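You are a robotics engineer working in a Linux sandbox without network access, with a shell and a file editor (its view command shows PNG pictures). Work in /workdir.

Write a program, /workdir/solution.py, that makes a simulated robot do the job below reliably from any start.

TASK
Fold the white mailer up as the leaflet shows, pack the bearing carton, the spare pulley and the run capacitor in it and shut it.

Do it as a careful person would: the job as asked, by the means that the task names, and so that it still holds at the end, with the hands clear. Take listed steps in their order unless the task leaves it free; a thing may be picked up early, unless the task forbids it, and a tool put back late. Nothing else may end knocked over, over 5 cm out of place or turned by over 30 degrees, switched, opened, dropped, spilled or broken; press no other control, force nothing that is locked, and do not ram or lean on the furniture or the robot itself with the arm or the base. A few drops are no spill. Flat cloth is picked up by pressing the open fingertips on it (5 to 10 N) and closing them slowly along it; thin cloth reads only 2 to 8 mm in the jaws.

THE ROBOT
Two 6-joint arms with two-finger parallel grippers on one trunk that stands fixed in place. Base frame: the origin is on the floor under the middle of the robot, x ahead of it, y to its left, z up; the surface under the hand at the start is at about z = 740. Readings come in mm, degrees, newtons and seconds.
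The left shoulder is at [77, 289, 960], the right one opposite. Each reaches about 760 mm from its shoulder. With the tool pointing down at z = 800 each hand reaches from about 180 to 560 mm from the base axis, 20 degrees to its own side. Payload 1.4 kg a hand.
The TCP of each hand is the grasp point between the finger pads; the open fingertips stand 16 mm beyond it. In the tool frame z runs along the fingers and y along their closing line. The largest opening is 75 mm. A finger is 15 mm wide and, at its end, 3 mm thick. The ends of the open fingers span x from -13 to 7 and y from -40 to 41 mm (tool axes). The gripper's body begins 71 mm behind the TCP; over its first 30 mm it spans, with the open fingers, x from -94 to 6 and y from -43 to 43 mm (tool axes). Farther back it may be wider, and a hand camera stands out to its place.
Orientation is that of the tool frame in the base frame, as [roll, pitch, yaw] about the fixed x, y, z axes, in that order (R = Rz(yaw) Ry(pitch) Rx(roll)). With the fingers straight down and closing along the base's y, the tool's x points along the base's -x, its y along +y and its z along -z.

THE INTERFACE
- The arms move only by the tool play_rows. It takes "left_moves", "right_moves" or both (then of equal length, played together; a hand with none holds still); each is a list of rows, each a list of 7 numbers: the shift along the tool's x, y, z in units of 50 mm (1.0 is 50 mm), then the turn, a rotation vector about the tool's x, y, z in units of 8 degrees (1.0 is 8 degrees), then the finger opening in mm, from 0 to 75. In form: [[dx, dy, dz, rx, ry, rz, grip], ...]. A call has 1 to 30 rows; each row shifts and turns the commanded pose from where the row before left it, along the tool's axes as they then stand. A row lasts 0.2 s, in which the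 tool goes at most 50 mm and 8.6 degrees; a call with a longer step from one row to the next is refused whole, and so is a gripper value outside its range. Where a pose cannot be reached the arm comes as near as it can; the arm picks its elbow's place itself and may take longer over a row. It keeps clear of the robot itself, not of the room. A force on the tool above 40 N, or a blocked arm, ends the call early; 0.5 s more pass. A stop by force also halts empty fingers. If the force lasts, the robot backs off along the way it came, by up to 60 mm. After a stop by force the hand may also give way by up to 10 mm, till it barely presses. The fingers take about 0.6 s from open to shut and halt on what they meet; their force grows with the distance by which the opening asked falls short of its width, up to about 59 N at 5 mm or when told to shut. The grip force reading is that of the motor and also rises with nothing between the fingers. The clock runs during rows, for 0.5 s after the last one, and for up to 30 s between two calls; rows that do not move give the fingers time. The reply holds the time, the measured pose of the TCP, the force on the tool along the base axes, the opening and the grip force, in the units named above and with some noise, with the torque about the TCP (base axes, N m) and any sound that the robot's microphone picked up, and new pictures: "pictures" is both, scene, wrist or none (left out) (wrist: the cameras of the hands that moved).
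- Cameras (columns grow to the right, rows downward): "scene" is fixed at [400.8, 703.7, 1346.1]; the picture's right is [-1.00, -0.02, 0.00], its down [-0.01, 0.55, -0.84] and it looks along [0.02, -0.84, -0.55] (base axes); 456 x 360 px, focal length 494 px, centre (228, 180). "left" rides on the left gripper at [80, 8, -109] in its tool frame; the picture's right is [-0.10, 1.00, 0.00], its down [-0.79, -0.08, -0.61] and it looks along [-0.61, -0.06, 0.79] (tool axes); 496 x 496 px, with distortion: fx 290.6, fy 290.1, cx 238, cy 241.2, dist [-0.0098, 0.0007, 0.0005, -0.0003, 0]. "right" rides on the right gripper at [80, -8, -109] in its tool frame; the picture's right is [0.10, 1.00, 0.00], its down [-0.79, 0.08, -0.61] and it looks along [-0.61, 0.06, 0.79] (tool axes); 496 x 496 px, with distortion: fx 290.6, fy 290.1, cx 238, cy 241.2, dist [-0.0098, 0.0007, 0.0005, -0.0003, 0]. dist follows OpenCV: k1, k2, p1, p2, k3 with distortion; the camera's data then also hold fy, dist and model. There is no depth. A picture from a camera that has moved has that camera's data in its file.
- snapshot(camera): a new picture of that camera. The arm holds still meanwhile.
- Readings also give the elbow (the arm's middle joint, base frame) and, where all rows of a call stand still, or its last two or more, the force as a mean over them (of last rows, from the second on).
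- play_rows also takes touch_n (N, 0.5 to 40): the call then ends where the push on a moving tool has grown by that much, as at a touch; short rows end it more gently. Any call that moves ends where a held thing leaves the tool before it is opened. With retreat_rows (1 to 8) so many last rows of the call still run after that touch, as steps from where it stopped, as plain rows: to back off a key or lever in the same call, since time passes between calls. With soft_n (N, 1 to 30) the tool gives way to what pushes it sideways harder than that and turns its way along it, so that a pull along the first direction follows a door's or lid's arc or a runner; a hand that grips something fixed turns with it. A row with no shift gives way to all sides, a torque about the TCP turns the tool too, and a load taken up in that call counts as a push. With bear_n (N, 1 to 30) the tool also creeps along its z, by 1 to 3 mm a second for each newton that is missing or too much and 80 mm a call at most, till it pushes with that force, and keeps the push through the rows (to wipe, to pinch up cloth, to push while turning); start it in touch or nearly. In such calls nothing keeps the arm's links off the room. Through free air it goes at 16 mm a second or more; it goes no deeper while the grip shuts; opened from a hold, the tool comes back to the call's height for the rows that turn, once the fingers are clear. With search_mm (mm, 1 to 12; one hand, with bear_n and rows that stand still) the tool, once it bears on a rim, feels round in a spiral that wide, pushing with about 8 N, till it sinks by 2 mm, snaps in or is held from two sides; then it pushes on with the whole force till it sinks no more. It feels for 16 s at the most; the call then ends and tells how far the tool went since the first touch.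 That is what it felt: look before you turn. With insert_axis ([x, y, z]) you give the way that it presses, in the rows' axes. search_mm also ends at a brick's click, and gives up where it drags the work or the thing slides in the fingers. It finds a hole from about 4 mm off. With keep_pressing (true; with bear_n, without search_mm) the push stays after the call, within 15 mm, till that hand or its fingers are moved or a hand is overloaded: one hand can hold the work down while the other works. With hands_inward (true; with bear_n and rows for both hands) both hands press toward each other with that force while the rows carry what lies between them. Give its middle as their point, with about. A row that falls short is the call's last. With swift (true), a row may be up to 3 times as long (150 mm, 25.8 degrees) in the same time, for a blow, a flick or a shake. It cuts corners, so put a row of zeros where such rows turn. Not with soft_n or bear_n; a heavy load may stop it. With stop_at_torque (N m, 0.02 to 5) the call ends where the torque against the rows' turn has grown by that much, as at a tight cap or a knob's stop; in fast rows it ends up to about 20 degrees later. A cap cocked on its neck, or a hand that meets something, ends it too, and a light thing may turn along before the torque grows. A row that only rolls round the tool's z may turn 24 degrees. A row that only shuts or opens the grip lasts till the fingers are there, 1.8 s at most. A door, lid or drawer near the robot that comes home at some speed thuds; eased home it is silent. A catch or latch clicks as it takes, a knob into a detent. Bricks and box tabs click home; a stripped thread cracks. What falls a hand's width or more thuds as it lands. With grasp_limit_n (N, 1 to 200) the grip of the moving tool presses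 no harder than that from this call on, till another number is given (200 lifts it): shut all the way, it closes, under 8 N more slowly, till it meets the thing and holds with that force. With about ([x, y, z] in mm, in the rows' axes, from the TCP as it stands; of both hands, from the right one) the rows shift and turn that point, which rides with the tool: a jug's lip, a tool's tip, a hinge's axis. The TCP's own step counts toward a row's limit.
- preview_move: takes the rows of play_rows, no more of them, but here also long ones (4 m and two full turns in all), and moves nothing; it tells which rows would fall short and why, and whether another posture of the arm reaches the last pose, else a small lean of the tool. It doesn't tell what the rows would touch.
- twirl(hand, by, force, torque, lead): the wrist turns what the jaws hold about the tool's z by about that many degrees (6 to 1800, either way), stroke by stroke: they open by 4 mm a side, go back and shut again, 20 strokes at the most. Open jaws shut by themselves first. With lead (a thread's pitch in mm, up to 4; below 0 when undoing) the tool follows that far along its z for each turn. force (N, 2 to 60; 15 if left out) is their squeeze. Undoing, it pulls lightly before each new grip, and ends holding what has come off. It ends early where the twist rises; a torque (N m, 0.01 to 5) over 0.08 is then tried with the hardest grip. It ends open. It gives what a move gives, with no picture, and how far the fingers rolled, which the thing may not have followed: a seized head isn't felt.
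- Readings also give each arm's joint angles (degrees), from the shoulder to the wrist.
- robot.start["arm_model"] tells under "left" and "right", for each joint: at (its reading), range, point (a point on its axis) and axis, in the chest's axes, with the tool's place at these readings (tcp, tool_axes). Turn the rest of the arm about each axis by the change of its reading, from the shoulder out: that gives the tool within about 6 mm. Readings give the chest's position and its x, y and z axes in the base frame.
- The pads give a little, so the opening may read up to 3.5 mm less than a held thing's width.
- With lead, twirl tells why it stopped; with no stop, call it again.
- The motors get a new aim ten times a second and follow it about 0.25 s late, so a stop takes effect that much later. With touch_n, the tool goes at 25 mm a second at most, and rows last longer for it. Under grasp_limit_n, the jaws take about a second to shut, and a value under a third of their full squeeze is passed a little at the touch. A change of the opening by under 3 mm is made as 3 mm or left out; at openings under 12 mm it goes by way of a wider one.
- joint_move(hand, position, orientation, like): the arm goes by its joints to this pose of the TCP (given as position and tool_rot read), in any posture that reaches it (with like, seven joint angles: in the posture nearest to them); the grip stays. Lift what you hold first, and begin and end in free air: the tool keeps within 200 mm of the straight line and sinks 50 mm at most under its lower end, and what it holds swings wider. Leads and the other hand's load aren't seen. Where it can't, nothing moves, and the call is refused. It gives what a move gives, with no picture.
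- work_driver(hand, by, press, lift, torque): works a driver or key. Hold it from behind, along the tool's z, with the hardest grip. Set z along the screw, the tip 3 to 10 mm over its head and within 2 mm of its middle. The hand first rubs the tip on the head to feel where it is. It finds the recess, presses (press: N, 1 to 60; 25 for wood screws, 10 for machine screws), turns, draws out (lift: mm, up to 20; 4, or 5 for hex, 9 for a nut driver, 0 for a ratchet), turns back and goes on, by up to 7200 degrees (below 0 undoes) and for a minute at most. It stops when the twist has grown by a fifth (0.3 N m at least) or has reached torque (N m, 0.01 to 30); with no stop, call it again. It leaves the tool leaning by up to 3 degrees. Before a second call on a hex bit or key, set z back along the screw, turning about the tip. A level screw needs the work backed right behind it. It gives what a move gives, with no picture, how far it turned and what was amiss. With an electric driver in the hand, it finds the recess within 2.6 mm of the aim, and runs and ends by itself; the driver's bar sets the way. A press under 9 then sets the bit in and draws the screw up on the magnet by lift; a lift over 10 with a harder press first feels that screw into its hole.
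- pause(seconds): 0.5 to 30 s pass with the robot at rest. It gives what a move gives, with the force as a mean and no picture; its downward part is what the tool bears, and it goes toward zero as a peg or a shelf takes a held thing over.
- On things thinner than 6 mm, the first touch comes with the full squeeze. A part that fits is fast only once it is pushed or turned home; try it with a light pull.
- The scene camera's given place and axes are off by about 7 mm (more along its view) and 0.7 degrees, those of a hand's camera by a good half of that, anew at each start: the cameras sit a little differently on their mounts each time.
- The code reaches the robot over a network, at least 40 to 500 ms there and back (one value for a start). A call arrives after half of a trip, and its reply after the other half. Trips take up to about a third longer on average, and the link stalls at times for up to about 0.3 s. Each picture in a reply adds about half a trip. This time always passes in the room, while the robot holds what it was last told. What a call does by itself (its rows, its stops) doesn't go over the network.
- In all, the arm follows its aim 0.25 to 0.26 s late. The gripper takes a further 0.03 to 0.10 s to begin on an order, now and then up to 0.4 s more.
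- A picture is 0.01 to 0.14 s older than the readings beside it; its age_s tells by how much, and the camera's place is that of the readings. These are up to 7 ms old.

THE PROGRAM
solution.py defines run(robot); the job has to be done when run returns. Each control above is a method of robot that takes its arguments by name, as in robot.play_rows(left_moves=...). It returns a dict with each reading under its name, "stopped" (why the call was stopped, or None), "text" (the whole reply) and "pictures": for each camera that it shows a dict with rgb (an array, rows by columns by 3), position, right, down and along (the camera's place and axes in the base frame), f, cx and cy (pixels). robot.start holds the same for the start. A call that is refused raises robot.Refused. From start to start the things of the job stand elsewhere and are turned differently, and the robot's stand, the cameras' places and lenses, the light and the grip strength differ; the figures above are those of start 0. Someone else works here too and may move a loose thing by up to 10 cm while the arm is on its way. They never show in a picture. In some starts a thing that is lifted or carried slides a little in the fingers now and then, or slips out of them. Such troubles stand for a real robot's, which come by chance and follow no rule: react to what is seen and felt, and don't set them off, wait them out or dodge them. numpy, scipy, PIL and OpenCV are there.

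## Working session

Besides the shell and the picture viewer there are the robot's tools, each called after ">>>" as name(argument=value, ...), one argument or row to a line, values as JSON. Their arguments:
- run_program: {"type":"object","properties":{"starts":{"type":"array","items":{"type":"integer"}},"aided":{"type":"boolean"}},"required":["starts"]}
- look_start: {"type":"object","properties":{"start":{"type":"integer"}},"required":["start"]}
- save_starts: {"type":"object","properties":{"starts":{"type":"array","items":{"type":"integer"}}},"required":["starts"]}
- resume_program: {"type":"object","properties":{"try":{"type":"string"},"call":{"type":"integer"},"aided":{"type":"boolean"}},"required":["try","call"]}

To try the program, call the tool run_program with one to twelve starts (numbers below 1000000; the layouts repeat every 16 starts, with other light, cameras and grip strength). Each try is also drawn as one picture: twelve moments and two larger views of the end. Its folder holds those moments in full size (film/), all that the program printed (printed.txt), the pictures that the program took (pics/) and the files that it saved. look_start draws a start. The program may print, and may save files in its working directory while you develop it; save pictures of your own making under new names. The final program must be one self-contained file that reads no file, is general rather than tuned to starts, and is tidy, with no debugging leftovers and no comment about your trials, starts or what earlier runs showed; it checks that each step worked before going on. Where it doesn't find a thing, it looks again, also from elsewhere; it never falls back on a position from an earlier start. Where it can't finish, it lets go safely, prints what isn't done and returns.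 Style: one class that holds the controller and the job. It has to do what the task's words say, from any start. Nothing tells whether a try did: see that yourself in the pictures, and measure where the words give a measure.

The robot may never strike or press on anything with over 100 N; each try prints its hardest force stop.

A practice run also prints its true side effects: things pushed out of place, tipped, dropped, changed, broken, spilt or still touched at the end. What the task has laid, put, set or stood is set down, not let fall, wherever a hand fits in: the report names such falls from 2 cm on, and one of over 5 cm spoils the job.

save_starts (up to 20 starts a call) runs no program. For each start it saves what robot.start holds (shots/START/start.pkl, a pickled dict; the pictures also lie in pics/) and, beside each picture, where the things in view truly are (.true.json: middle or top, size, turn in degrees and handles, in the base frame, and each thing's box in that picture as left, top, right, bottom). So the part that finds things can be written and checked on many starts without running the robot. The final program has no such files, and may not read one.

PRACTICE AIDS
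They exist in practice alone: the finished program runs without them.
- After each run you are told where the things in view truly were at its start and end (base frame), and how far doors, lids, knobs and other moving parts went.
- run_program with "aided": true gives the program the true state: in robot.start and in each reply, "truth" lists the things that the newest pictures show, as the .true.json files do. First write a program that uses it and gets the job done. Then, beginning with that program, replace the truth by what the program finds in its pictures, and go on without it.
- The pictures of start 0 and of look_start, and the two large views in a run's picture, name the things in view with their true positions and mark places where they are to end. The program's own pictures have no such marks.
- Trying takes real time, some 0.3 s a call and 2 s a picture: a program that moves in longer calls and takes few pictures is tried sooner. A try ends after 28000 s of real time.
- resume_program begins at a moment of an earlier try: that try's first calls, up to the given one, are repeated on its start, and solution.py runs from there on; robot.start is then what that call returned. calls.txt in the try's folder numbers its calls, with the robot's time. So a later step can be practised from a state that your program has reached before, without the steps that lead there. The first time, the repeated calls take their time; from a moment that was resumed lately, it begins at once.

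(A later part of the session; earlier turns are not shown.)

>>> run_program(
  starts=[92,93,94,95,96,97,98,99,100,101,102,103],
)

```text
start 92: the program ran to its end; ended at 1693 s after 639 calls; force stops 1, the hardest at 40 N; side effects: none; picture: runs/075_start92/film.png
truly, at the start (base frame, mm): white mailer middle [271.0, 70.0, 741.0], turned -61.0 degrees; bearing carton middle [360.0, 411.0, 749.0], turned 175.0 degrees; white mailer inside top [275.0, 72.0, 743.0], turned -61.0 degrees; spare pulley middle [433.0, 299.0, 749.0], turned -64.0 degrees; run capacitor middle [277.0, 454.0, 750.0], turned -36.0 degrees; white mailer front wall middle [192.0, 27.0, 741.0], turned to 0.0 degrees (shut 90.0, open 0.0); white mailer right outer wall middle [332.0, -39.0, 741.0], turned to -0.0 degrees (shut 90.0, open 0.0); white mailer right front ear middle [249.0, -74.0, 741.0], turned to -0.0 degrees (shut 90.0, open 0.0); white mailer back wall middle [351.0, 114.0, 741.0], turned to -0.0 degrees (shut 90.0, open 0.0); white mailer right wall top middle [348.0, -70.0, 741.0], turned to 0.0 degrees (shut 90.0, open 0.0); white mailer right back ear middle [405.0, 12.0, 741.0], turned to 0.0 degrees (shut 90.0, open 0.0); white mailer left outer wall middle [211.0, 180.0, 741.0], turned to -0.0 degrees (shut 90.0, open 0.0); white mailer left front ear middle [137.0, 129.0, 741.0], turned to -0.0 degrees (shut 90.0, open 0.0); white mailer right inner wall middle [365.0, -100.0, 741.0], turned to 0.0 degrees (shut 90.0, open 0.0); white mailer left back ear middle [293.0, 215.0, 741.0], turned to 0.0 degrees (shut 90.0, open 0.0); white mailer left inner wall middle [177.0, 240.0, 741.0], turned to 0.0 degrees (shut 90.0, open 0.0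)
truly, at the end (base frame, mm): white mailer left wall top middle [401.0, 230.0, 804.0], turned to 92.0 degrees (shut 90.0, open 0.0); white mailer left front ear middle [368.0, 227.0, 772.0], turned to 89.5 degrees (shut 90.0, open 0.0); white mailer right wall top middle [417.0, 50.0, 805.0], turned to 89.3 degrees (shut 90.0, open 0.0); white mailer left outer wall middle [400.0, 233.0, 773.0], turned to 89.6 degrees (shut 90.0, open 0.0); white mailer left inner wall middle [401.0, 226.0, 773.0], turned to 87.3 degrees (shut 90.0, open 0.0); white mailer right front ear middle [384.0, 47.0, 772.0], turned to 89.5 degrees (shut 90.0, open 0.0); white mailer right outer wall middle [417.0, 47.0, 773.0], turned to 89.6 degrees (shut 90.0, open 0.0); white mailer right lid wing middle [417.0, 59.0, 779.0], turned to 91.9 degrees (shut 90.0, open 0.0); white mailer right inner wall middle [416.0, 54.0, 774.0], turned to 90.0 degrees (shut 90.0, open 0.0); white mailer lid middle [409.0, 140.0, 802.0], turned to 91.1 degrees (shut 90.0, open 0.0); white mailer front wall middle [350.0, 134.0, 773.0], turned to 89.2 degrees (shut 90.0, open 0.0); white mailer tuck flap middle [353.0, 135.0, 772.0], turned to 88.5 degrees (shut 90.0, open 0.0); white mailer back wall middle [467.0, 145.0, 773.0], turned to 91.2 degrees (shut 90.0, open 0.0); leaflet middle [700.0, 115.0, 883.0], turned -91.0 degrees
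truly, parts that move: white mailer front wall turns from 90 (shut) to 0 (open) degrees: 0 at the start, 0 to 148.1 on the way, 89.2 at the end; white mailer right outer wall turns from 90 (shut) to 0 (open) degrees: -0 at the start, -1.2 to 90.6 on the way, 89.6 at the end; white mailer right front ear turns from 90 (shut) to 0 (open) degrees: -0 at the start, -24.4 to 150.7 on the way, 89.5 at the end; white mailer back wall turns from 90 (shut) to 0 (open) degrees: -0 at the start, -1.1 to 91.2 on the way, 91.2 at the end; white mailer right wall top turns from 90 (shut) to 0 (open) degrees: 0 at the start, -0.1 to 94.7 on the way, 89.3 at the end; white mailer right back ear turns from 90 (shut) to 0 (open) degrees: 0 at the start, 0 to 157.6 on the way, 89.5 at the end; white mailer left outer wall turns from 90 (shut) to 0 (open) degrees: -0 at the start, -0 to 90.4 on the way, 89.6 at the end; white mailer left front ear turns from 90 (shut) to 0 (open) degrees: -0 at the start, -24.4 to 162.8 on the way, 89.5 at the end
Trying again to make the first side wall: the right hand has no room.
Trying again to make the second side wall: the right arm is stopped on its way.
The mailer is folded, packed and shut.

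start 93: the program ran to its end; ended at 1471 s after 537 calls; force stops 1, the hardest at 40 N; side effects: none; picture: runs/075_start93/film.png
truly, at the start (base frame, mm): white mailer middle [397.0, -221.0, 741.0], turned -166.0 degrees; bearing carton middle [508.0, 82.0, 749.0], turned 50.0 degrees; white mailer inside top [398.0, -225.0, 743.0], turned -166.0 degrees; spare pulley middle [631.0, 51.0, 749.0], turned 122.0 degrees; run capacitor middle [579.0, 144.0, 750.0], turned -42.0 degrees; white mailer right outer wall middle [275.0, -250.0, 741.0], turned to -0.0 degrees (shut 90.0, open 0.0); white mailer right front ear middle [263.0, -161.0, 741.0], turned to -0.0 degrees (shut 90.0, open 0.0); white mailer front wall middle [376.0, -133.0, 741.0], turned to 0.0 degrees (shut 90.0, open 0.0); white mailer right wall top middle [241.0, -258.0, 741.0], turned to 0.0 degrees (shut 90.0, open 0.0); white mailer right back ear middle [305.0, -335.0, 741.0], turned to 0.0 degrees (shut 90.0, open 0.0); white mailer back wall middle [418.0, -309.0, 741.0], turned to -0.0 degrees (shut 90.0, open 0.0); white mailer right inner wall middle [208.0, -266.0, 741.0], turned to 0.0 degrees (shut 90.0, open 0.0); white mailer left front ear middle [489.0, -107.0, 741.0], turned to -0.0 degrees (shut 90.0, open 0.0); white mailer left outer wall middle [518.0, -191.0, 741.0], turned to -0.0 degrees (shut 90.0, open 0.0); white mailer left back ear middle [531.0, -280.0, 741.0], turned to 0.0 degrees (shut 90.0, open 0.0); white mailer right lid wing middle [337.0, -421.0, 741.0], turned to 0.0 degrees (shut 90.0, open 0.0)
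truly, at the end (base frame, mm): white mailer right wall top middle [364.0, -238.0, 804.0], turned to 92.5 degrees (shut 90.0, open 0.0); white mailer right lid wing middle [366.0, -229.0, 779.0], turned to 93.6 degrees (shut 90.0, open 0.0); white mailer right outer wall middle [363.0, -242.0, 773.0], turned to 89.6 degrees (shut 90.0, open 0.0); white mailer right inner wall middle [364.0, -235.0, 773.0], turned to 86.8 degrees (shut 90.0, open 0.0); white mailer left wall top middle [394.0, -61.0, 805.0], turned to 90.3 degrees (shut 90.0, open 0.0); white mailer lid middle [379.0, -149.0, 803.0], turned to 90.5 degrees (shut 90.0, open 0.0); white mailer left outer wall middle [395.0, -57.0, 773.0], turned to 89.6 degrees (shut 90.0, open 0.0); white mailer left lid wing middle [393.0, -69.0, 779.0], turned to 90.0 degrees (shut 90.0, open 0.0); white mailer left inner wall middle [393.0, -64.0, 773.0], turned to 89.1 degrees (shut 90.0, open 0.0); white mailer front wall middle [320.0, -139.0, 773.0], turned to 89.2 degrees (shut 90.0, open 0.0); white mailer tuck flap middle [323.0, -140.0, 773.0], turned to 89.1 degrees (shut 90.0, open 0.0); white mailer back wall middle [436.0, -159.0, 773.0], turned to 91.2 degrees (shut 90.0, open 0.0); leaflet middle [664.0, -465.0, 883.0], turned -133.0 degrees
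truly, parts that move: white mailer right outer wall turns from 90 (shut) to 0 (open) degrees: -0 at the start, -0 to 90.4 on the way, 89.6 at the end; white mailer right front ear turns from 90 (shut) to 0 (open) degrees: -0 at the start, -25.4 to 162.1 on the way, 89.5 at the end; white mailer front wall turns from 90 (shut) to 0 (open) degrees: 0 at the start, 0 to 148.6 on the way, 89.2 at the end; white mailer right wall top turns from 90 (shut) to 0 (open) degrees: 0 at the start, -0.1 to 98.5 on the way, 92.5 at the end; white mailer right back ear turns from 90 (shut) to 0 (open) degrees: 0 at the start, 0 to 158.1 on the way, 89.5 at the end; white mailer back wall turns from 90 (shut) to 0 (open) degrees: -0 at the start, -0.2 to 91.2 on the way, 91.2 at the end; white mailer right inner wall turns from 90 (shut) to 0 (open) degrees: 0 at the start, -0.1 to 110.1 on the way, 86.8 at the end; white mailer left front ear turns from 90 (shut) to 0 (open) degrees: -0 at the start, -25.4 to 146.6 on the way, 89.5 at the end
The mailer is folded, packed and shut.

start 94: the program ran to its end; ended at 1736 s after 636 calls; force stops 8, the hardest at 40 N; side effects: none; picture: runs/075_start94/film.png
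truly, at the start (base frame, mm): white mailer middle [319.0, -164.0, 741.0], turned -154.0 degrees; bearing carton middle [470.0, 22.0, 749.0], turned -8.0 degrees; white mailer inside top [320.0, -168.0, 743.0], turned -154.0 degrees; spare pulley middle [684.0, -68.0, 749.0], turned 121.0 degrees; run capacitor middle [587.0, -54.0, 750.0], turned -177.0 degrees; white mailer back wall middle [358.0, -246.0, 741.0], turned to -0.0 degrees (shut 90.0, open 0.0); white mailer lid middle [396.0, -326.0, 741.0], turned to -0.0 degrees (shut 90.0, open 0.0); white mailer right back ear middle [253.0, -295.0, 741.0], turned to 0.0 degrees (shut 90.0, open 0.0); white mailer right lid wing middle [302.0, -372.0, 741.0], turned to 0.0 degrees (shut 90.0, open 0.0); white mailer left back ear middle [462.0, -194.0, 741.0], turned to 0.0 degrees (shut 90.0, open 0.0); white mailer left lid wing middle [492.0, -281.0, 741.0], turned to 0.0 degrees (shut 90.0, open 0.0); white mailer tuck flap middle [433.0, -403.0, 741.0], turned to -0.0 degrees (shut 90.0, open 0.0); white mailer right outer wall middle [206.0, -218.0, 741.0], turned to -0.0 degrees (shut 90.0, open 0.0); white mailer right wall top middle [175.0, -234.0, 741.0], turned to 0.0 degrees (shut 90.0, open 0.0); white mailer left outer wall middle [431.0, -110.0, 741.0], turned to -0.0 degrees (shut 90.0, open 0.0); white mailer front wall middle [279.0, -83.0, 741.0], turned to 0.0 degrees (shut 90.0, open 0.0)
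truly, at the end (base frame, mm): white mailer right wall top middle [364.0, -251.0, 804.0], turned to 92.6 degrees (shut 90.0, open 0.0); white mailer right lid wing middle [366.0, -243.0, 779.0], turned to 90.8 degrees (shut 90.0, open 0.0); white mailer right outer wall middle [363.0, -254.0, 773.0], turned to 89.6 degrees (shut 90.0, open 0.0); white mailer right inner wall middle [365.0, -247.0, 773.0], turned to 86.8 degrees (shut 90.0, open 0.0); white mailer left wall top middle [397.0, -73.0, 804.0], turned to 90.7 degrees (shut 90.0, open 0.0); white mailer lid middle [381.0, -162.0, 803.0], turned to 90.7 degrees (shut 90.0, open 0.0); white mailer left outer wall middle [398.0, -70.0, 773.0], turned to 89.6 degrees (shut 90.0, open 0.0); white mailer left lid wing middle [396.0, -81.0, 779.0], turned to 89.6 degrees (shut 90.0, open 0.0); white mailer left inner wall middle [396.0, -77.0, 773.0], turned to 88.7 degrees (shut 90.0, open 0.0); white mailer front wall middle [322.0, -151.0, 773.0], turned to 89.2 degrees (shut 90.0, open 0.0); white mailer tuck flap middle [325.0, -152.0, 773.0], turned to 88.9 degrees (shut 90.0, open 0.0); white mailer back wall middle [438.0, -173.0, 773.0], turned to 91.2 degrees (shut 90.0, open 0.0); leaflet middle [620.0, -436.0, 883.0], turned -131.0 degrees
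truly, parts that move: white mailer back wall turns from 90 (shut) to 0 (open) degrees: -0 at the start, -0.2 to 91.2 on the way, 91.2 at the end; white mailer lid turns from 90 (shut) to 0 (open) degrees: -0 at the start, -1.8 to 91.1 on the way, 90.7 at the end; white mailer right back ear turns from 90 (shut) to 0 (open) degrees: 0 at the start, 0 to 159.8 on the way, 89.5 at the end; white mailer right lid wing turns from 90 (shut) to 0 (open) degrees: 0 at the start, 0 to 169.4 on the way, 90.8 at the end; white mailer left back ear turns from 90 (shut) to 0 (open) degrees: 0 at the start, 0 to 157.7 on the way, 89.5 at the end; white mailer left lid wing turns from 90 (shut) to 0 (open) degrees: 0 at the start, 0 to 168.9 on the way, 89.6 at the end; white mailer tuck flap turns from 90 (shut) to 0 (open) degrees: -0 at the start, -0.4 to 134.9 on the way, 88.9 at the end; white mailer right outer wall turns from 90 (shut) to 0 (open) degrees: -0 at the start, -0 to 90.4 on the way, 89.6 at the end
The mailer is folded, packed and shut.

start 95: the program ran to its end; ended at 1505 s after 581 calls; force stops 0; side effects: none; picture: runs/075_start95/film.png
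truly, at the start (base frame, mm): white mailer middle [285.0, 84.0, 741.0], turned -73.0 degrees; bearing carton middle [498.0, 456.0, 749.0], turned 144.0 degrees; white mailer inside top [289.0, 85.0, 743.0], turned -73.0 degrees; spare pulley middle [502.0, 301.0, 749.0], turned 152.0 degrees; run capacitor middle [323.0, 439.0, 750.0], turned 28.0 degrees; white mailer right outer wall middle [321.0, -36.0, 741.0], turned to -0.0 degrees (shut 90.0, open 0.0); white mailer front wall middle [199.0, 58.0, 741.0], turned to 0.0 degrees (shut 90.0, open 0.0); white mailer left inner wall middle [229.0, 270.0, 741.0], turned to 0.0 degrees (shut 90.0, open 0.0); white mailer right front ear middle [234.0, -53.0, 741.0], turned to -0.0 degrees (shut 90.0, open 0.0); white mailer right wall top middle [332.0, -69.0, 741.0], turned to 0.0 degrees (shut 90.0, open 0.0); white mailer left wall top middle [239.0, 237.0, 741.0], turned to 0.0 degrees (shut 90.0, open 0.0); white mailer back wall middle [372.0, 110.0, 741.0], turned to -0.0 degrees (shut 90.0, open 0.0); white mailer right back ear middle [404.0, -1.0, 741.0], turned to 0.0 degrees (shut 90.0, open 0.0); white mailer right inner wall middle [341.0, -102.0, 741.0], turned to 0.0 degrees (shut 90.0, open 0.0); white mailer left outer wall middle [249.0, 203.0, 741.0], turned to -0.0 degrees (shut 90.0, open 0.0); white mailer left back ear middle [337.0, 221.0, 741.0], turned to 0.0 degrees (shut 90.0, open 0.0)
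truly, at the end (base frame, mm): white mailer left wall top middle [370.0, 228.0, 804.0], turned to 92.7 degrees (shut 90.0, open 0.0); white mailer left outer wall middle [370.0, 231.0, 773.0], turned to 89.6 degrees (shut 90.0, open 0.0); white mailer left lid wing middle [372.0, 218.0, 779.0], turned to 93.6 degrees (shut 90.0, open 0.0); white mailer left inner wall middle [370.0, 224.0, 773.0], turned to 86.7 degrees (shut 90.0, open 0.0); white mailer right wall top middle [393.0, 49.0, 805.0], turned to 90.1 degrees (shut 90.0, open 0.0); white mailer lid middle [382.0, 139.0, 802.0], turned to 90.9 degrees (shut 90.0, open 0.0); white mailer front wall middle [323.0, 131.0, 773.0], turned to 89.2 degrees (shut 90.0, open 0.0); white mailer tuck flap middle [326.0, 131.0, 772.0], turned to 88.7 degrees (shut 90.0, open 0.0); white mailer right outer wall middle [394.0, 46.0, 773.0], turned to 89.6 degrees (shut 90.0, open 0.0); white mailer right lid wing middle [393.0, 57.0, 779.0], turned to 90.1 degrees (shut 90.0, open 0.0); white mailer right inner wall middle [393.0, 53.0, 773.0], turned to 89.2 degrees (shut 90.0, open 0.0); white mailer back wall middle [439.0, 146.0, 773.0], turned to 91.2 degrees (shut 90.0, open 0.0); leaflet middle [705.0, 105.0, 883.0], turned -89.0 degrees
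truly, parts that move: white mailer right outer wall turns from 90 (shut) to 0 (open) degrees: -0 at the start, -0.7 to 90.6 on the way, 89.6 at the end; white mailer front wall turns from 90 (shut) to 0 (open) degrees: 0 at the start, 0 to 148.4 on the way, 89.2 at the end; white mailer left inner wall turns from 90 (shut) to 0 (open) degrees: 0 at the start, 0 to 108.6 on the way, 86.7 at the end; white mailer right front ear turns from 90 (shut) to 0 (open) degrees: -0 at the start, -25.7 to 151.9 on the way, 89.5 at the end; white mailer right wall top turns from 90 (shut) to 0 (open) degrees: 0 at the start, 0 to 98 on the way, 90.1 at the end; white mailer left wall top turns from 90 (shut) to 0 (open) degrees: 0 at the start, -0.1 to 98.2 on the way, 92.7 at the end; white mailer back wall turns from 90 (shut) to 0 (open) degrees: -0 at the start, -0.1 to 91.2 on the way, 91.2 at the end; white mailer right back ear turns from 90 (shut) to 0 (open) degrees: 0 at the start, 0 to 155.2 on the way, 89.5 at the end
Trying again to raise the front wall: the left hand has no room.
Trying again to shut the lid: the left hand finds no free way.
Trying again to shut the lid: the left hand finds no free way.
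The mailer is folded, packed and shut.

start 96: the program ran to its end; ended at 2092 s after 782 calls; force stops 8, the hardest at 46 N; side effects: none; picture: runs/075_start96/film.png
truly, at the start (base frame, mm): white mailer middle [374.0, -138.0, 741.0], turned -129.0 degrees; bearing carton middle [509.0, 118.0, 749.0], turned 107.0 degrees; white mailer inside top [377.0, -140.0, 743.0], turned -129.0 degrees; spare pulley middle [564.0, -58.0, 749.0], turned -30.0 degrees; run capacitor middle [620.0, 89.0, 750.0], turned -49.0 degrees; white mailer right front ear middle [232.0, -172.0, 741.0], turned to -0.0 degrees (shut 90.0, open 0.0); white mailer front wall middle [304.0, -81.0, 741.0], turned to 0.0 degrees (shut 90.0, open 0.0); white mailer right outer wall middle [296.0, -235.0, 741.0], turned to -0.0 degrees (shut 90.0, open 0.0); white mailer right wall top middle [274.0, -262.0, 741.0], turned to 0.0 degrees (shut 90.0, open 0.0); white mailer right inner wall middle [252.0, -289.0, 741.0], turned to 0.0 degrees (shut 90.0, open 0.0); white mailer right back ear middle [371.0, -284.0, 741.0], turned to 0.0 degrees (shut 90.0, open 0.0); white mailer back wall middle [445.0, -195.0, 741.0], turned to -0.0 degrees (shut 90.0, open 0.0); white mailer left front ear middle [378.0, 9.0, 741.0], turned to -0.0 degrees (shut 90.0, open 0.0); white mailer left outer wall middle [453.0, -40.0, 741.0], turned to -0.0 degrees (shut 90.0, open 0.0); white mailer left wall top middle [475.0, -13.0, 741.0], turned to 0.0 degrees (shut 90.0, open 0.0); white mailer left back ear middle [517.0, -103.0, 741.0], turned to 0.0 degrees (shut 90.0, open 0.0)
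truly, at the end (base frame, mm): white mailer middle [316.0, -171.0, 741.0], turned -93.0 degrees; bearing carton middle [348.0, -138.0, 752.0], turned 79.0 degrees; white mailer inside top [320.0, -172.0, 743.0], turned -93.0 degrees; spare pulley middle [349.0, -191.0, 752.0], turned 13.0 degrees; run capacitor middle [307.0, -208.0, 753.0], turned -80.0 degrees; white mailer tuck flap middle [303.0, -171.0, 908.0], turned to 73.0 degrees (shut 90.0, open 0.0); white mailer right lid wing middle [326.0, -253.0, 849.0], turned to 93.9 degrees (shut 90.0, open 0.0); white mailer right wall top middle [311.0, -261.0, 804.0], turned to 92.3 degrees (shut 90.0, open 0.0); white mailer lid middle [353.0, -174.0, 858.0], turned to 21.8 degrees (shut 90.0, open 0.0); white mailer right outer wall middle [311.0, -265.0, 773.0], turned to 89.6 degrees (shut 90.0, open 0.0); white mailer left lid wing middle [336.0, -92.0, 849.0], turned to 92.9 degrees (shut 90.0, open 0.0); white mailer right inner wall middle [311.0, -258.0, 773.0], turned to 87.0 degrees (shut 90.0, open 0.0); white mailer front wall middle [257.0, -168.0, 773.0], turned to 89.7 degrees (shut 90.0, open 0.0); white mailer left wall top middle [322.0, -81.0, 805.0], turned to 89.3 degrees (shut 90.0, open 0.0); white mailer left outer wall middle [322.0, -78.0, 773.0], turned to 89.6 degrees (shut 90.0, open 0.0); white mailer left inner wall middle [322.0, -85.0, 774.0], turned to 90.1 degrees (shut 90.0, open 0.0)
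truly, parts that move: white mailer right front ear turns from 90 (shut) to 0 (open) degrees: -0 at the start, -26.1 to 160.8 on the way, 89.5 at the end; white mailer front wall turns from 90 (shut) to 0 (open) degrees: 0 at the start, 0 to 148.8 on the way, 89.7 at the end; white mailer right outer wall turns from 90 (shut) to 0 (open) degrees: -0 at the start, -0 to 90.4 on the way, 89.6 at the end; white mailer right wall top turns from 90 (shut) to 0 (open) degrees: 0 at the start, -0.1 to 99.8 on the way, 92.3 at the end; white mailer right inner wall turns from 90 (shut) to 0 (open) degrees: 0 at the start, -0.1 to 109.4 on the way, 87 at the end; white mailer right back ear turns from 90 (shut) to 0 (open) degrees: 0 at the start, 0 to 155.1 on the way, 89.5 at the end; white mailer back wall turns from 90 (shut) to 0 (open) degrees: -0 at the start, -1 to 92.3 on the way, 90.5 at the end; white mailer left front ear turns from 90 (shut) to 0 (open) degrees: -0 at the start, -26.1 to 161.3 on the way, 89.5 at the end
Trying again to pack the parts: the bearing carton was not caught.
Trying again to shut the lid: the left hand has no room.
Trying again to shut the lid: the left hand has no room.
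Trying again to shut the lid: the left hand has no room.
Trying again to shut the lid: the left hand has no room.
Trying again to shut the lid: the left hand has no room.
Trying again to shut the lid: the left hand has no room.
Trying again to shut the lid: the left hand has no room.
Trying again to shut the lid: the left hand has no room.
Trying again to shut the lid: the left hand has no room.
Not done: could not shut the lid: the left hand has no room.  Packed so far: bearing carton, run capacitor, spare pulley; the mailer is not shut.

start 97: the program ran to its end; ended at 1643 s after 620 calls; force stops 0; side effects: none; picture: runs/075_start97/film.png
truly, at the start (base frame, mm): white mailer middle [318.0, -241.0, 741.0], turned -138.0 degrees; bearing carton middle [566.0, 23.0, 749.0], turned -176.0 degrees; white mailer inside top [321.0, -244.0, 743.0], turned -138.0 degrees; spare pulley middle [551.0, -172.0, 749.0], turned -57.0 degrees; run capacitor middle [691.0, -114.0, 750.0], turned -2.0 degrees; white mailer back wall middle [378.0, -309.0, 741.0], turned to -0.0 degrees (shut 90.0, open 0.0); white mailer front wall middle [258.0, -174.0, 741.0], turned to 0.0 degrees (shut 90.0, open 0.0); white mailer right outer wall middle [225.0, -324.0, 741.0], turned to -0.0 degrees (shut 90.0, open 0.0); white mailer right back ear middle [291.0, -385.0, 741.0], turned to 0.0 degrees (shut 90.0, open 0.0); white mailer right front ear middle [172.0, -252.0, 741.0], turned to -0.0 degrees (shut 90.0, open 0.0); white mailer right wall top middle [199.0, -347.0, 741.0], turned to 0.0 degrees (shut 90.0, open 0.0); white mailer left outer wall middle [411.0, -158.0, 741.0], turned to -0.0 degrees (shut 90.0, open 0.0); white mailer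 left back ear middle [464.0, -230.0, 741.0], turned to 0.0 degrees (shut 90.0, open 0.0); white mailer left front ear middle [345.0, -97.0, 741.0], turned to -0.0 degrees (shut 90.0, open 0.0); white mailer right inner wall middle [173.0, -370.0, 741.0], turned to 0.0 degrees (shut 90.0, open 0.0); white mailer lid middle [438.0, -375.0, 741.0], turned to -0.0 degrees (shut 90.0, open 0.0)
truly, at the end (base frame, mm): white mailer middle [378.0, -133.0, 741.0], turned -97.0 degrees; white mailer right wall top middle [367.0, -223.0, 804.0], turned to 92.5 degrees (shut 90.0, open 0.0); white mailer left wall top middle [388.0, -44.0, 805.0], turned to 78.3 degrees (shut 90.0, open 0.0); white mailer right outer wall middle [367.0, -226.0, 773.0], turned to 89.6 degrees (shut 90.0, open 0.0); white mailer right lid wing middle [369.0, -215.0, 779.0], turned to 90.2 degrees (shut 90.0, open 0.0); white mailer right inner wall middle [368.0, -219.0, 773.0], turned to 86.9 degrees (shut 90.0, open 0.0); white mailer left outer wall middle [388.0, -41.0, 773.0], turned to 89.7 degrees (shut 90.0, open 0.0); white mailer left inner wall middle [388.0, -48.0, 775.0], turned to 101.0 degrees (shut 90.0, open 0.0); white mailer lid middle [378.0, -133.0, 802.0], turned to 91.1 degrees (shut 90.0, open 0.0); white mailer front wall middle [318.0, -126.0, 773.0], turned to 89.2 degrees (shut 90.0, open 0.0); white mailer tuck flap middle [321.0, -127.0, 772.0], turned to 88.5 degrees (shut 90.0, open 0.0); white mailer back wall middle [435.0, -140.0, 773.0], turned to 91.2 degrees (shut 90.0, open 0.0); leaflet middle [580.0, -540.0, 883.0], turned -137.0 degrees
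truly, parts that move: white mailer back wall turns from 90 (shut) to 0 (open) degrees: -0 at the start, -0.1 to 91.2 on the way, 91.2 at the end; white mailer front wall turns from 90 (shut) to 0 (open) degrees: 0 at the start, 0 to 148.9 on the way, 89.2 at the end; white mailer right outer wall turns from 90 (shut) to 0 (open) degrees: -0 at the start, -0 to 90.4 on the way, 89.6 at the end; white mailer right back ear turns from 90 (shut) to 0 (open) degrees: 0 at the start, 0 to 159.3 on the way, 89.5 at the end; white mailer right front ear turns from 90 (shut) to 0 (open) degrees: -0 at the start, -26.1 to 155.7 on the way, 89.5 at the end; white mailer right wall top turns from 90 (shut) to 0 (open) degrees: 0 at the start, 0 to 98.2 on the way, 92.5 at the end; white mailer left outer wall turns from 90 (shut) to 0 (open) degrees: -0 at the start, -0 to 92.3 on the way, 89.7 at the end; white mailer left back ear turns from 90 (shut) to 0 (open) degrees: 0 at the start, 0 to 156.8 on the way, 89.5 at the end
Trying again to pack the parts: the bearing carton slipped out.
The mailer is folded, packed and shut.

start 98: the program ran to its end; ended at 1686 s after 586 calls; force stops 1, the hardest at 40 N; side effects: none; picture: runs/075_start98/film.png
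truly, at the start (base frame, mm): white mailer middle [319.0, -343.0, 741.0], turned -118.0 degrees; bearing carton middle [552.0, -261.0, 749.0], turned 9.0 degrees; white mailer inside top [323.0, -345.0, 743.0], turned -118.0 degrees; spare pulley middle [681.0, -288.0, 749.0], turned -32.0 degrees; run capacitor middle [576.0, 7.0, 750.0], turned -114.0 degrees; white mailer back wall middle [400.0, -385.0, 741.0], turned to -0.0 degrees (shut 90.0, open 0.0); white mailer front wall middle [240.0, -301.0, 741.0], turned to 0.0 degrees (shut 90.0, open 0.0); white mailer left outer wall middle [378.0, -232.0, 741.0], turned to -0.0 degrees (shut 90.0, open 0.0); white mailer right outer wall middle [261.0, -453.0, 741.0], turned to -0.0 degrees (shut 90.0, open 0.0); white mailer left back ear middle [453.0, -282.0, 741.0], turned to 0.0 degrees (shut 90.0, open 0.0); white mailer right back ear middle [344.0, -487.0, 741.0], turned to 0.0 degrees (shut 90.0, open 0.0); white mailer left front ear middle [295.0, -199.0, 741.0], turned to -0.0 degrees (shut 90.0, open 0.0); white mailer right front ear middle [186.0, -404.0, 741.0], turned to -0.0 degrees (shut 90.0, open 0.0); white mailer left wall top middle [394.0, -202.0, 741.0], turned to 0.0 degrees (shut 90.0, open 0.0); white mailer right wall top middle [245.0, -484.0, 741.0], turned to 0.0 degrees (shut 90.0, open 0.0); white mailer lid middle [478.0, -427.0, 741.0], turned to -0.0 degrees (shut 90.0, open 0.0)
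truly, at the end (base frame, mm): white mailer right wall top middle [363.0, -262.0, 804.0], turned to 92.9 degrees (shut 90.0, open 0.0); white mailer right outer wall middle [363.0, -265.0, 773.0], turned to 89.6 degrees (shut 90.0, open 0.0); white mailer right lid wing middle [365.0, -253.0, 779.0], turned to 91.9 degrees (shut 90.0, open 0.0); white mailer right inner wall middle [364.0, -258.0, 773.0], turned to 86.5 degrees (shut 90.0, open 0.0); white mailer left wall top middle [396.0, -84.0, 804.0], turned to 92.2 degrees (shut 90.0, open 0.0); white mailer lid middle [380.0, -173.0, 802.0], turned to 91.1 degrees (shut 90.0, open 0.0); white mailer left outer wall middle [397.0, -81.0, 773.0], turned to 89.6 degrees (shut 90.0, open 0.0); white mailer left lid wing middle [395.0, -92.0, 779.0], turned to 89.7 degrees (shut 90.0, open 0.0); white mailer left inner wall middle [395.0, -88.0, 773.0], turned to 87.2 degrees (shut 90.0, open 0.0); white mailer front wall middle [321.0, -162.0, 773.0], turned to 89.2 degrees (shut 90.0, open 0.0); white mailer tuck flap middle [324.0, -163.0, 772.0], turned to 88.5 degrees (shut 90.0, open 0.0); white mailer back wall middle [437.0, -183.0, 773.0], turned to 91.2 degrees (shut 90.0, open 0.0); leaflet middle [581.0, -611.0, 883.0], turned -137.0 degrees
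truly, parts that move: white mailer back wall turns from 90 (shut) to 0 (open) degrees: -0 at the start, -0.1 to 91.2 on the way, 91.2 at the end; white mailer front wall turns from 90 (shut) to 0 (open) degrees: 0 at the start, 0 to 149 on the way, 89.2 at the end; white mailer left outer wall turns from 90 (shut) to 0 (open) degrees: -0 at the start, -0 to 91 on the way, 89.6 at the end; white mailer right outer wall turns from 90 (shut) to 0 (open) degrees: -0 at the start, -0 to 90.4 on the way, 89.6 at the end; white mailer left back ear turns from 90 (shut) to 0 (open) degrees: 0 at the start, 0 to 158.4 on the way, 89.5 at the end; white mailer right back ear turns from 90 (shut) to 0 (open) degrees: 0 at the start, 0 to 158.2 on the way, 89.5 at the end; white mailer left front ear turns from 90 (shut) to 0 (open) degrees: -0 at the start, -27.4 to 148.7 on the way, 89.5 at the end; white mailer right front ear turns from 90 (shut) to 0 (open) degrees: -0 at the start, -27.4 to 157.4 on the way, 89.5 at the end
Trying again to pack the parts: the mailer does not keep still.
The mailer is folded, packed and shut.

start 99: the program ran to its end; ended at 1516 s after 541 calls; force stops 0; side effects: none; picture: runs/075_start99/film.png
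truly, at the start (base frame, mm): white mailer middle [400.0, -198.0, 741.0], turned -119.0 degrees; bearing carton middle [587.0, 159.0, 749.0], turned -116.0 degrees; white mailer inside top [403.0, -200.0, 743.0], turned -119.0 degrees; spare pulley middle [696.0, -112.0, 749.0], turned -81.0 degrees; run capacitor middle [488.0, 90.0, 750.0], turned 167.0 degrees; white mailer front wall middle [321.0, -154.0, 741.0], turned to 0.0 degrees (shut 90.0, open 0.0); white mailer right front ear middle [265.0, -256.0, 741.0], turned to -0.0 degrees (shut 90.0, open 0.0); white mailer left front ear middle [378.0, -53.0, 741.0], turned to -0.0 degrees (shut 90.0, open 0.0); white mailer right outer wall middle [339.0, -307.0, 741.0], turned to -0.0 degrees (shut 90.0, open 0.0); white mailer left outer wall middle [460.0, -89.0, 741.0], turned to -0.0 degrees (shut 90.0, open 0.0); white mailer right wall top middle [322.0, -338.0, 741.0], turned to 0.0 degrees (shut 90.0, open 0.0); white mailer back wall middle [479.0, -242.0, 741.0], turned to -0.0 degrees (shut 90.0, open 0.0); white mailer left wall top middle [477.0, -58.0, 741.0], turned to 0.0 degrees (shut 90.0, open 0.0); white mailer right inner wall middle [305.0, -368.0, 741.0], turned to 0.0 degrees (shut 90.0, open 0.0); white mailer right back ear middle [421.0, -343.0, 741.0], turned to 0.0 degrees (shut 90.0, open 0.0); white mailer left inner wall middle [494.0, -28.0, 741.0], turned to 0.0 degrees (shut 90.0, open 0.0)
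truly, at the end (base frame, mm): white mailer right wall top middle [365.0, -237.0, 804.0], turned to 92.6 degrees (shut 90.0, open 0.0); white mailer left wall top middle [379.0, -57.0, 804.0], turned to 90.6 degrees (shut 90.0, open 0.0); white mailer right outer wall middle [365.0, -240.0, 773.0], turned to 89.6 degrees (shut 90.0, open 0.0); white mailer right lid wing middle [366.0, -227.0, 779.0], turned to 93.7 degrees (shut 90.0, open 0.0); white mailer right inner wall middle [365.0, -233.0, 773.0], turned to 86.8 degrees (shut 90.0, open 0.0); white mailer left outer wall middle [379.0, -54.0, 773.0], turned to 89.6 degrees (shut 90.0, open 0.0); white mailer left lid wing middle [379.0, -65.0, 779.0], turned to 90.2 degrees (shut 90.0, open 0.0); white mailer left inner wall middle [378.0, -61.0, 773.0], turned to 88.8 degrees (shut 90.0, open 0.0); white mailer lid middle [372.0, -147.0, 802.0], turned to 91.1 degrees (shut 90.0, open 0.0); white mailer front wall middle [313.0, -142.0, 773.0], turned to 89.2 degrees (shut 90.0, open 0.0); white mailer tuck flap middle [316.0, -143.0, 772.0], turned to 88.5 degrees (shut 90.0, open 0.0); white mailer back wall middle [430.0, -152.0, 773.0], turned to 91.2 degrees (shut 90.0, open 0.0); leaflet middle [666.0, -462.0, 883.0], turned -133.0 degrees
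truly, parts that move: white mailer front wall turns from 90 (shut) to 0 (open) degrees: 0 at the start, 0 to 148.9 on the way, 89.2 at the end; white mailer right front ear turns from 90 (shut) to 0 (open) degrees: -0 at the start, -26.6 to 159.8 on the way, 89.5 at the end; white mailer left front ear turns from 90 (shut) to 0 (open) degrees: -0 at the start, -26.6 to 150.2 on the way, 89.5 at the end; white mailer right outer wall turns from 90 (shut) to 0 (open) degrees: -0 at the start, -0 to 90.4 on the way, 89.6 at the end; white mailer left outer wall turns from 90 (shut) to 0 (open) degrees: -0 at the start, -0 to 91.4 on the way, 89.6 at the end; white mailer right wall top turns from 90 (shut) to 0 (open) degrees: 0 at the start, -0.1 to 98.4 on the way, 92.6 at the end; white mailer back wall turns from 90 (shut) to 0 (open) degrees: -0 at the start, -0.2 to 92.3 on the way, 91.2 at the end; white mailer left wall top turns from 90 (shut) to 0 (open) degrees: 0 at the start, -0.1 to 97.8 on the way, 90.6 at the end
Trying again to tilt the back wall up: the right hand has no room.
The mailer is folded, packed and shut.

start 100: the program ran to its end; ended at 1706 s after 597 calls; force stops 1, the hardest at 40 N; side effects: none; picture: runs/075_start100/film.png
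truly, at the start (base frame, mm): white mailer middle [317.0, 68.0, 741.0], turned -61.0 degrees; bearing carton middle [414.0, 365.0, 749.0], turned -73.0 degrees; white mailer inside top [320.0, 70.0, 743.0], turned -61.0 degrees; spare pulley middle [397.0, 460.0, 749.0], turned -124.0 degrees; run capacitor middle [531.0, 350.0, 750.0], turned 167.0 degrees; white mailer front wall middle [238.0, 23.0, 741.0], turned to 0.0 degrees (shut 90.0, open 0.0); white mailer left front ear middle [182.0, 125.0, 741.0], turned to -0.0 degrees (shut 90.0, open 0.0); white mailer right front ear middle [296.0, -77.0, 741.0], turned to -0.0 degrees (shut 90.0, open 0.0); white mailer left outer wall middle [255.0, 176.0, 741.0], turned to -0.0 degrees (shut 90.0, open 0.0); white mailer right outer wall middle [378.0, -41.0, 741.0], turned to -0.0 degrees (shut 90.0, open 0.0); white mailer back wall middle [396.0, 112.0, 741.0], turned to -0.0 degrees (shut 90.0, open 0.0); white mailer left wall top middle [238.0, 207.0, 741.0], turned to 0.0 degrees (shut 90.0, open 0.0); white mailer right wall top middle [395.0, -72.0, 741.0], turned to 0.0 degrees (shut 90.0, open 0.0); white mailer left back ear middle [337.0, 213.0, 741.0], turned to 0.0 degrees (shut 90.0, open 0.0); white mailer right back ear middle [452.0, 10.0, 741.0], turned to 0.0 degrees (shut 90.0, open 0.0); white mailer left inner wall middle [221.0, 237.0, 741.0], turned to 0.0 degrees (shut 90.0, open 0.0)
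truly, at the end (base frame, mm): white mailer left wall top middle [373.0, 230.0, 804.0], turned to 92.6 degrees (shut 90.0, open 0.0); white mailer left outer wall middle [372.0, 233.0, 773.0], turned to 89.6 degrees (shut 90.0, open 0.0); white mailer left inner wall middle [373.0, 226.0, 773.0], turned to 86.7 degrees (shut 90.0, open 0.0); white mailer right wall top middle [396.0, 51.0, 805.0], turned to 89.3 degrees (shut 90.0, open 0.0); white mailer lid middle [385.0, 140.0, 802.0], turned to 91.0 degrees (shut 90.0, open 0.0); white mailer right outer wall middle [397.0, 47.0, 773.0], turned to 89.6 degrees (shut 90.0, open 0.0); white mailer right lid wing middle [396.0, 60.0, 779.0], turned to 92.8 degrees (shut 90.0, open 0.0); white mailer right inner wall middle [396.0, 54.0, 774.0], turned to 90.0 degrees (shut 90.0, open 0.0); white mailer front wall middle [326.0, 132.0, 773.0], turned to 89.1 degrees (shut 90.0, open 0.0); white mailer tuck flap middle [329.0, 133.0, 772.0], turned to 88.6 degrees (shut 90.0, open 0.0); white mailer back wall middle [442.0, 148.0, 773.0], turned to 91.2 degrees (shut 90.0, open 0.0); leaflet middle [686.0, 56.0, 883.0], turned -90.0 degrees
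truly, parts that move: white mailer front wall turns from 90 (shut) to 0 (open) degrees: 0 at the start, 0 to 148.4 on the way, 89.1 at the end; white mailer left front ear turns from 90 (shut) to 0 (open) degrees: -0 at the start, -25.9 to 160.7 on the way, 89.5 at the end; white mailer right front ear turns from 90 (shut) to 0 (open) degrees: -0 at the start, -25.9 to 152.3 on the way, 89.5 at the end; white mailer left outer wall turns from 90 (shut) to 0 (open) degrees: -0 at the start, -0 to 90.4 on the way, 89.6 at the end; white mailer right outer wall turns from 90 (shut) to 0 (open) degrees: -0 at the start, -0 to 90.9 on the way, 89.6 at the end; white mailer back wall turns from 90 (shut) to 0 (open) degrees: -0 at the start, -0.2 to 91.2 on the way, 91.2 at the end; white mailer left wall top turns from 90 (shut) to 0 (open) degrees: 0 at the start, -0.1 to 98.8 on the way, 92.6 at the end; white mailer right wall top turns from 90 (shut) to 0 (open) degrees: 0 at the start, -0.1 to 98 on the way, 89.3 at the end
The mailer is folded, packed and shut.

start 101: the program ran to its end; ended at 1419 s after 548 calls; force stops 2, the hardest at 40 N; side effects: none; picture: runs/075_start101/film.png
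truly, at the start (base frame, mm): white mailer middle [303.0, -107.0, 741.0], turned -128.0 degrees; bearing carton middle [563.0, -85.0, 749.0], turned -12.0 degrees; white mailer inside top [306.0, -110.0, 743.0], turned -128.0 degrees; spare pulley middle [594.0, -166.0, 749.0], turned 42.0 degrees; run capacitor middle [573.0, 46.0, 750.0], turned 93.0 degrees; white mailer right back ear middle [302.0, -254.0, 741.0], turned to 0.0 degrees (shut 90.0, open 0.0); white mailer left front ear middle [303.0, 39.0, 741.0], turned to -0.0 degrees (shut 90.0, open 0.0); white mailer right outer wall middle [226.0, -206.0, 741.0], turned to -0.0 degrees (shut 90.0, open 0.0); white mailer right lid wing middle [380.0, -301.0, 741.0], turned to 0.0 degrees (shut 90.0, open 0.0); white mailer right wall top middle [205.0, -233.0, 741.0], turned to 0.0 degrees (shut 90.0, open 0.0); white mailer left inner wall middle [422.0, 46.0, 741.0], turned to 0.0 degrees (shut 90.0, open 0.0); white mailer back wall middle [374.0, -163.0, 741.0], turned to -0.0 degrees (shut 90.0, open 0.0); white mailer left wall top middle [401.0, 19.0, 741.0], turned to 0.0 degrees (shut 90.0, open 0.0); white mailer right inner wall middle [183.0, -261.0, 741.0], turned to 0.0 degrees (shut 90.0, open 0.0); white mailer left outer wall middle [379.0, -8.0, 741.0], turned to -0.0 degrees (shut 90.0, open 0.0); white mailer lid middle [444.0, -217.0, 741.0], turned to -0.0 degrees (shut 90.0, open 0.0)
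truly, at the end (base frame, mm): white mailer right wall top middle [369.0, -255.0, 804.0], turned to 92.3 degrees (shut 90.0, open 0.0); white mailer right outer wall middle [368.0, -258.0, 773.0], turned to 89.6 degrees (shut 90.0, open 0.0); white mailer right lid wing middle [372.0, -246.0, 779.0], turned to 93.8 degrees (shut 90.0, open 0.0); white mailer right inner wall middle [370.0, -252.0, 773.0], turned to 87.0 degrees (shut 90.0, open 0.0); white mailer left wall top middle [416.0, -81.0, 805.0], turned to 90.1 degrees (shut 90.0, open 0.0); white mailer lid middle [393.0, -168.0, 803.0], turned to 90.6 degrees (shut 90.0, open 0.0); white mailer left outer wall middle [417.0, -78.0, 773.0], turned to 89.6 degrees (shut 90.0, open 0.0); white mailer left lid wing middle [414.0, -89.0, 779.0], turned to 89.1 degrees (shut 90.0, open 0.0); white mailer left inner wall middle [415.0, -85.0, 773.0], turned to 89.2 degrees (shut 90.0, open 0.0); leaflet middle [514.0, -518.0, 883.0], turned -141.0 degrees; white mailer tuck flap middle [338.0, -153.0, 773.0], turned to 89.1 degrees (shut 90.0, open 0.0); white mailer front wall middle [335.0, -153.0, 773.0], turned to 89.2 degrees (shut 90.0, open 0.0); white mailer back wall middle [449.0, -183.0, 773.0], turned to 91.2 degrees (shut 90.0, open 0.0)
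truly, parts that move: white mailer right back ear turns from 90 (shut) to 0 (open) degrees: 0 at the start, 0 to 158.2 on the way, 89.5 at the end; white mailer left front ear turns from 90 (shut) to 0 (open) degrees: -0 at the start, -24.8 to 150.6 on the way, 89.5 at the end; white mailer right outer wall turns from 90 (shut) to 0 (open) degrees: -0 at the start, -0 to 90.4 on the way, 89.6 at the end; white mailer right lid wing turns from 90 (shut) to 0 (open) degrees: 0 at the start, 0 to 172 on the way, 93.8 at the end; white mailer right wall top turns from 90 (shut) to 0 (open) degrees: 0 at the start, 0 to 98.6 on the way, 92.3 at the end; white mailer left inner wall turns from 90 (shut) to 0 (open) degrees: 0 at the start, -0.1 to 110.3 on the way, 89.2 at the end; white mailer back wall turns from 90 (shut) to 0 (open) degrees: -0 at the start, -0.2 to 91.2 on the way, 91.2 at the end; white mailer left wall top turns from 90 (shut) to 0 (open) degrees: 0 at the start, -0.1 to 94 on the way, 90.1 at the end
The mailer is folded, packed and shut.

start 102: the program ran to its end; ended at 1619 s after 555 calls; force stops 2, the hardest at 40 N; side effects: none; picture: runs/075_start102/film.png
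truly, at the start (base frame, mm): white mailer middle [330.0, -189.0, 741.0], turned -158.0 degrees; bearing carton middle [659.0, -232.0, 749.0], turned -117.0 degrees; white mailer inside top [332.0, -193.0, 743.0], turned -158.0 degrees; spare pulley middle [633.0, -75.0, 749.0], turned -42.0 degrees; run capacitor middle [514.0, 59.0, 750.0], turned 7.0 degrees; white mailer right back ear middle [256.0, -316.0, 741.0], turned to 0.0 degrees (shut 90.0, open 0.0); white mailer right outer wall middle [214.0, -237.0, 741.0], turned to -0.0 degrees (shut 90.0, open 0.0); white mailer back wall middle [364.0, -273.0, 741.0], turned to -0.0 degrees (shut 90.0, open 0.0); white mailer right wall top middle [182.0, -250.0, 741.0], turned to 0.0 degrees (shut 90.0, open 0.0); white mailer right lid wing middle [301.0, -396.0, 741.0], turned to 0.0 degrees (shut 90.0, open 0.0); white mailer right inner wall middle [150.0, -263.0, 741.0], turned to 0.0 degrees (shut 90.0, open 0.0); white mailer lid middle [398.0, -355.0, 741.0], turned to -0.0 degrees (shut 90.0, open 0.0); white mailer right front ear middle [189.0, -151.0, 741.0], turned to -0.0 degrees (shut 90.0, open 0.0); white mailer front wall middle [296.0, -106.0, 741.0], turned to 0.0 degrees (shut 90.0, open 0.0); white mailer left back ear middle [471.0, -228.0, 741.0], turned to 0.0 degrees (shut 90.0, open 0.0); white mailer left outer wall middle [446.0, -142.0, 741.0], turned to -0.0 degrees (shut 90.0, open 0.0)
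truly, at the end (base frame, mm): white mailer right wall top middle [364.0, -268.0, 804.0], turned to 92.5 degrees (shut 90.0, open 0.0); white mailer left wall top middle [401.0, -92.0, 805.0], turned to 90.3 degrees (shut 90.0, open 0.0); white mailer right lid wing middle [366.0, -258.0, 779.0], turned to 95.6 degrees (shut 90.0, open 0.0); white mailer right outer wall middle [363.0, -272.0, 773.0], turned to 89.6 degrees (shut 90.0, open 0.0); white mailer right inner wall middle [364.0, -265.0, 773.0], turned to 86.9 degrees (shut 90.0, open 0.0); white mailer left outer wall middle [401.0, -88.0, 773.0], turned to 89.6 degrees (shut 90.0, open 0.0); white mailer lid middle [382.0, -180.0, 802.0], turned to 91.0 degrees (shut 90.0, open 0.0); white mailer left lid wing middle [400.0, -100.0, 779.0], turned to 90.0 degrees (shut 90.0, open 0.0); white mailer left inner wall middle [400.0, -95.0, 773.0], turned to 89.1 degrees (shut 90.0, open 0.0); white mailer front wall middle [324.0, -168.0, 773.0], turned to 89.2 degrees (shut 90.0, open 0.0); white mailer tuck flap middle [327.0, -168.0, 772.0], turned to 88.6 degrees (shut 90.0, open 0.0); white mailer back wall middle [439.0, -192.0, 773.0], turned to 91.2 degrees (shut 90.0, open 0.0); leaflet middle [603.0, -518.0, 883.0], turned -137.0 degrees
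truly, parts that move: white mailer right back ear turns from 90 (shut) to 0 (open) degrees: 0 at the start, 0 to 154.3 on the way, 89.5 at the end; white mailer right outer wall turns from 90 (shut) to 0 (open) degrees: -0 at the start, -0 to 90.4 on the way, 89.6 at the end; white mailer back wall turns from 90 (shut) to 0 (open) degrees: -0 at the start, -0.2 to 91.2 on the way, 91.2 at the end; white mailer right wall top turns from 90 (shut) to 0 (open) degrees: 0 at the start, 0 to 99.3 on the way, 92.5 at the end; white mailer right lid wing turns from 90 (shut) to 0 (open) degrees: 0 at the start, 0 to 172 on the way, 95.6 at the end; white mailer right inner wall turns from 90 (shut) to 0 (open) degrees: 0 at the start, 0 to 109.4 on the way, 86.9 at the end; white mailer lid turns from 90 (shut) to 0 (open) degrees: -0 at the start, -1 to 91.1 on the way, 91 at the end; white mailer right front ear turns from 90 (shut) to 0 (open) degrees: -0 at the start, -24.5 to 168.3 on the way, 89.5 at the end
The mailer is folded, packed and shut.

start 103: the program ran to its end; ended at 1648 s after 594 calls; force stops 2, the hardest at 40 N; side effects: none; picture: runs/075_start103/film.png
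truly, at the start (base frame, mm): white mailer middle [375.0, -196.0, 741.0], turned -138.0 degrees; bearing carton middle [743.0, -108.0, 749.0], turned -103.0 degrees; white mailer inside top [378.0, -199.0, 743.0], turned -138.0 degrees; spare pulley middle [684.0, 42.0, 749.0], turned -55.0 degrees; run capacitor middle [539.0, 53.0, 750.0], turned 41.0 degrees; white mailer right outer wall middle [282.0, -279.0, 741.0], turned to -0.0 degrees (shut 90.0, open 0.0); white mailer right wall top middle [256.0, -302.0, 741.0], turned to 0.0 degrees (shut 90.0, open 0.0); white mailer right front ear middle [229.0, -207.0, 741.0], turned to -0.0 degrees (shut 90.0, open 0.0); white mailer right back ear middle [348.0, -340.0, 741.0], turned to 0.0 degrees (shut 90.0, open 0.0); white mailer right inner wall middle [231.0, -325.0, 741.0], turned to 0.0 degrees (shut 90.0, open 0.0); white mailer front wall middle [315.0, -129.0, 741.0], turned to 0.0 degrees (shut 90.0, open 0.0); white mailer back wall middle [436.0, -263.0, 741.0], turned to -0.0 degrees (shut 90.0, open 0.0); white mailer right lid wing middle [417.0, -400.0, 741.0], turned to 0.0 degrees (shut 90.0, open 0.0); white mailer lid middle [495.0, -330.0, 741.0], turned to -0.0 degrees (shut 90.0, open 0.0); white mailer left outer wall middle [468.0, -112.0, 741.0], turned to -0.0 degrees (shut 90.0, open 0.0); white mailer left front ear middle [402.0, -52.0, 741.0], turned to -0.0 degrees (shut 90.0, open 0.0)
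truly, at the end (base frame, mm): white mailer right wall top middle [376.0, -224.0, 804.0], turned to 92.7 degrees (shut 90.0, open 0.0); white mailer right outer wall middle [375.0, -227.0, 773.0], turned to 89.6 degrees (shut 90.0, open 0.0); white mailer right lid wing middle [378.0, -214.0, 779.0], turned to 93.3 degrees (shut 90.0, open 0.0); white mailer right inner wall middle [377.0, -220.0, 773.0], turned to 86.6 degrees (shut 90.0, open 0.0); white mailer left wall top middle [406.0, -46.0, 805.0], turned to 89.6 degrees (shut 90.0, open 0.0); white mailer lid middle [391.0, -135.0, 803.0], turned to 90.7 degrees (shut 90.0, open 0.0); white mailer left lid wing middle [405.0, -55.0, 779.0], turned to 91.3 degrees (shut 90.0, open 0.0); white mailer left outer wall middle [407.0, -43.0, 773.0], turned to 89.6 degrees (shut 90.0, open 0.0); white mailer left inner wall middle [406.0, -50.0, 774.0], turned to 89.8 degrees (shut 90.0, open 0.0); white mailer front wall middle [333.0, -125.0, 773.0], turned to 89.2 degrees (shut 90.0, open 0.0); white mailer tuck flap middle [336.0, -125.0, 773.0], turned to 88.9 degrees (shut 90.0, open 0.0); white mailer back wall middle [449.0, -145.0, 773.0], turned to 91.2 degrees (shut 90.0, open 0.0)
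truly, parts that move: white mailer right outer wall turns from 90 (shut) to 0 (open) degrees: -0 at the start, -0 to 90.4 on the way, 89.6 at the end; white mailer right wall top turns from 90 (shut) to 0 (open) degrees: 0 at the start, 0 to 99.1 on the way, 92.7 at the end; white mailer right front ear turns from 90 (shut) to 0 (open) degrees: -0 at the start, -23.2 to 158.7 on the way, 89.5 at the end; white mailer right back ear turns from 90 (shut) to 0 (open) degrees: 0 at the start, 0 to 157.4 on the way, 89.5 at the end; white mailer right inner wall turns from 90 (shut) to 0 (open) degrees: 0 at the start, 0 to 105.6 on the way, 86.6 at the end; white mailer front wall turns from 90 (shut) to 0 (open) degrees: 0 at the start, 0 to 147.7 on the way, 89.2 at the end; white mailer back wall turns from 90 (shut) to 0 (open) degrees: -0 at the start, -0.2 to 91.2 on the way, 91.2 at the end; white mailer right lid wing turns from 90 (shut) to 0 (open) degrees: 0 at the start, -2.3 to 172 on the way, 93.3 at the end
The mailer is folded, packed and shut.
```

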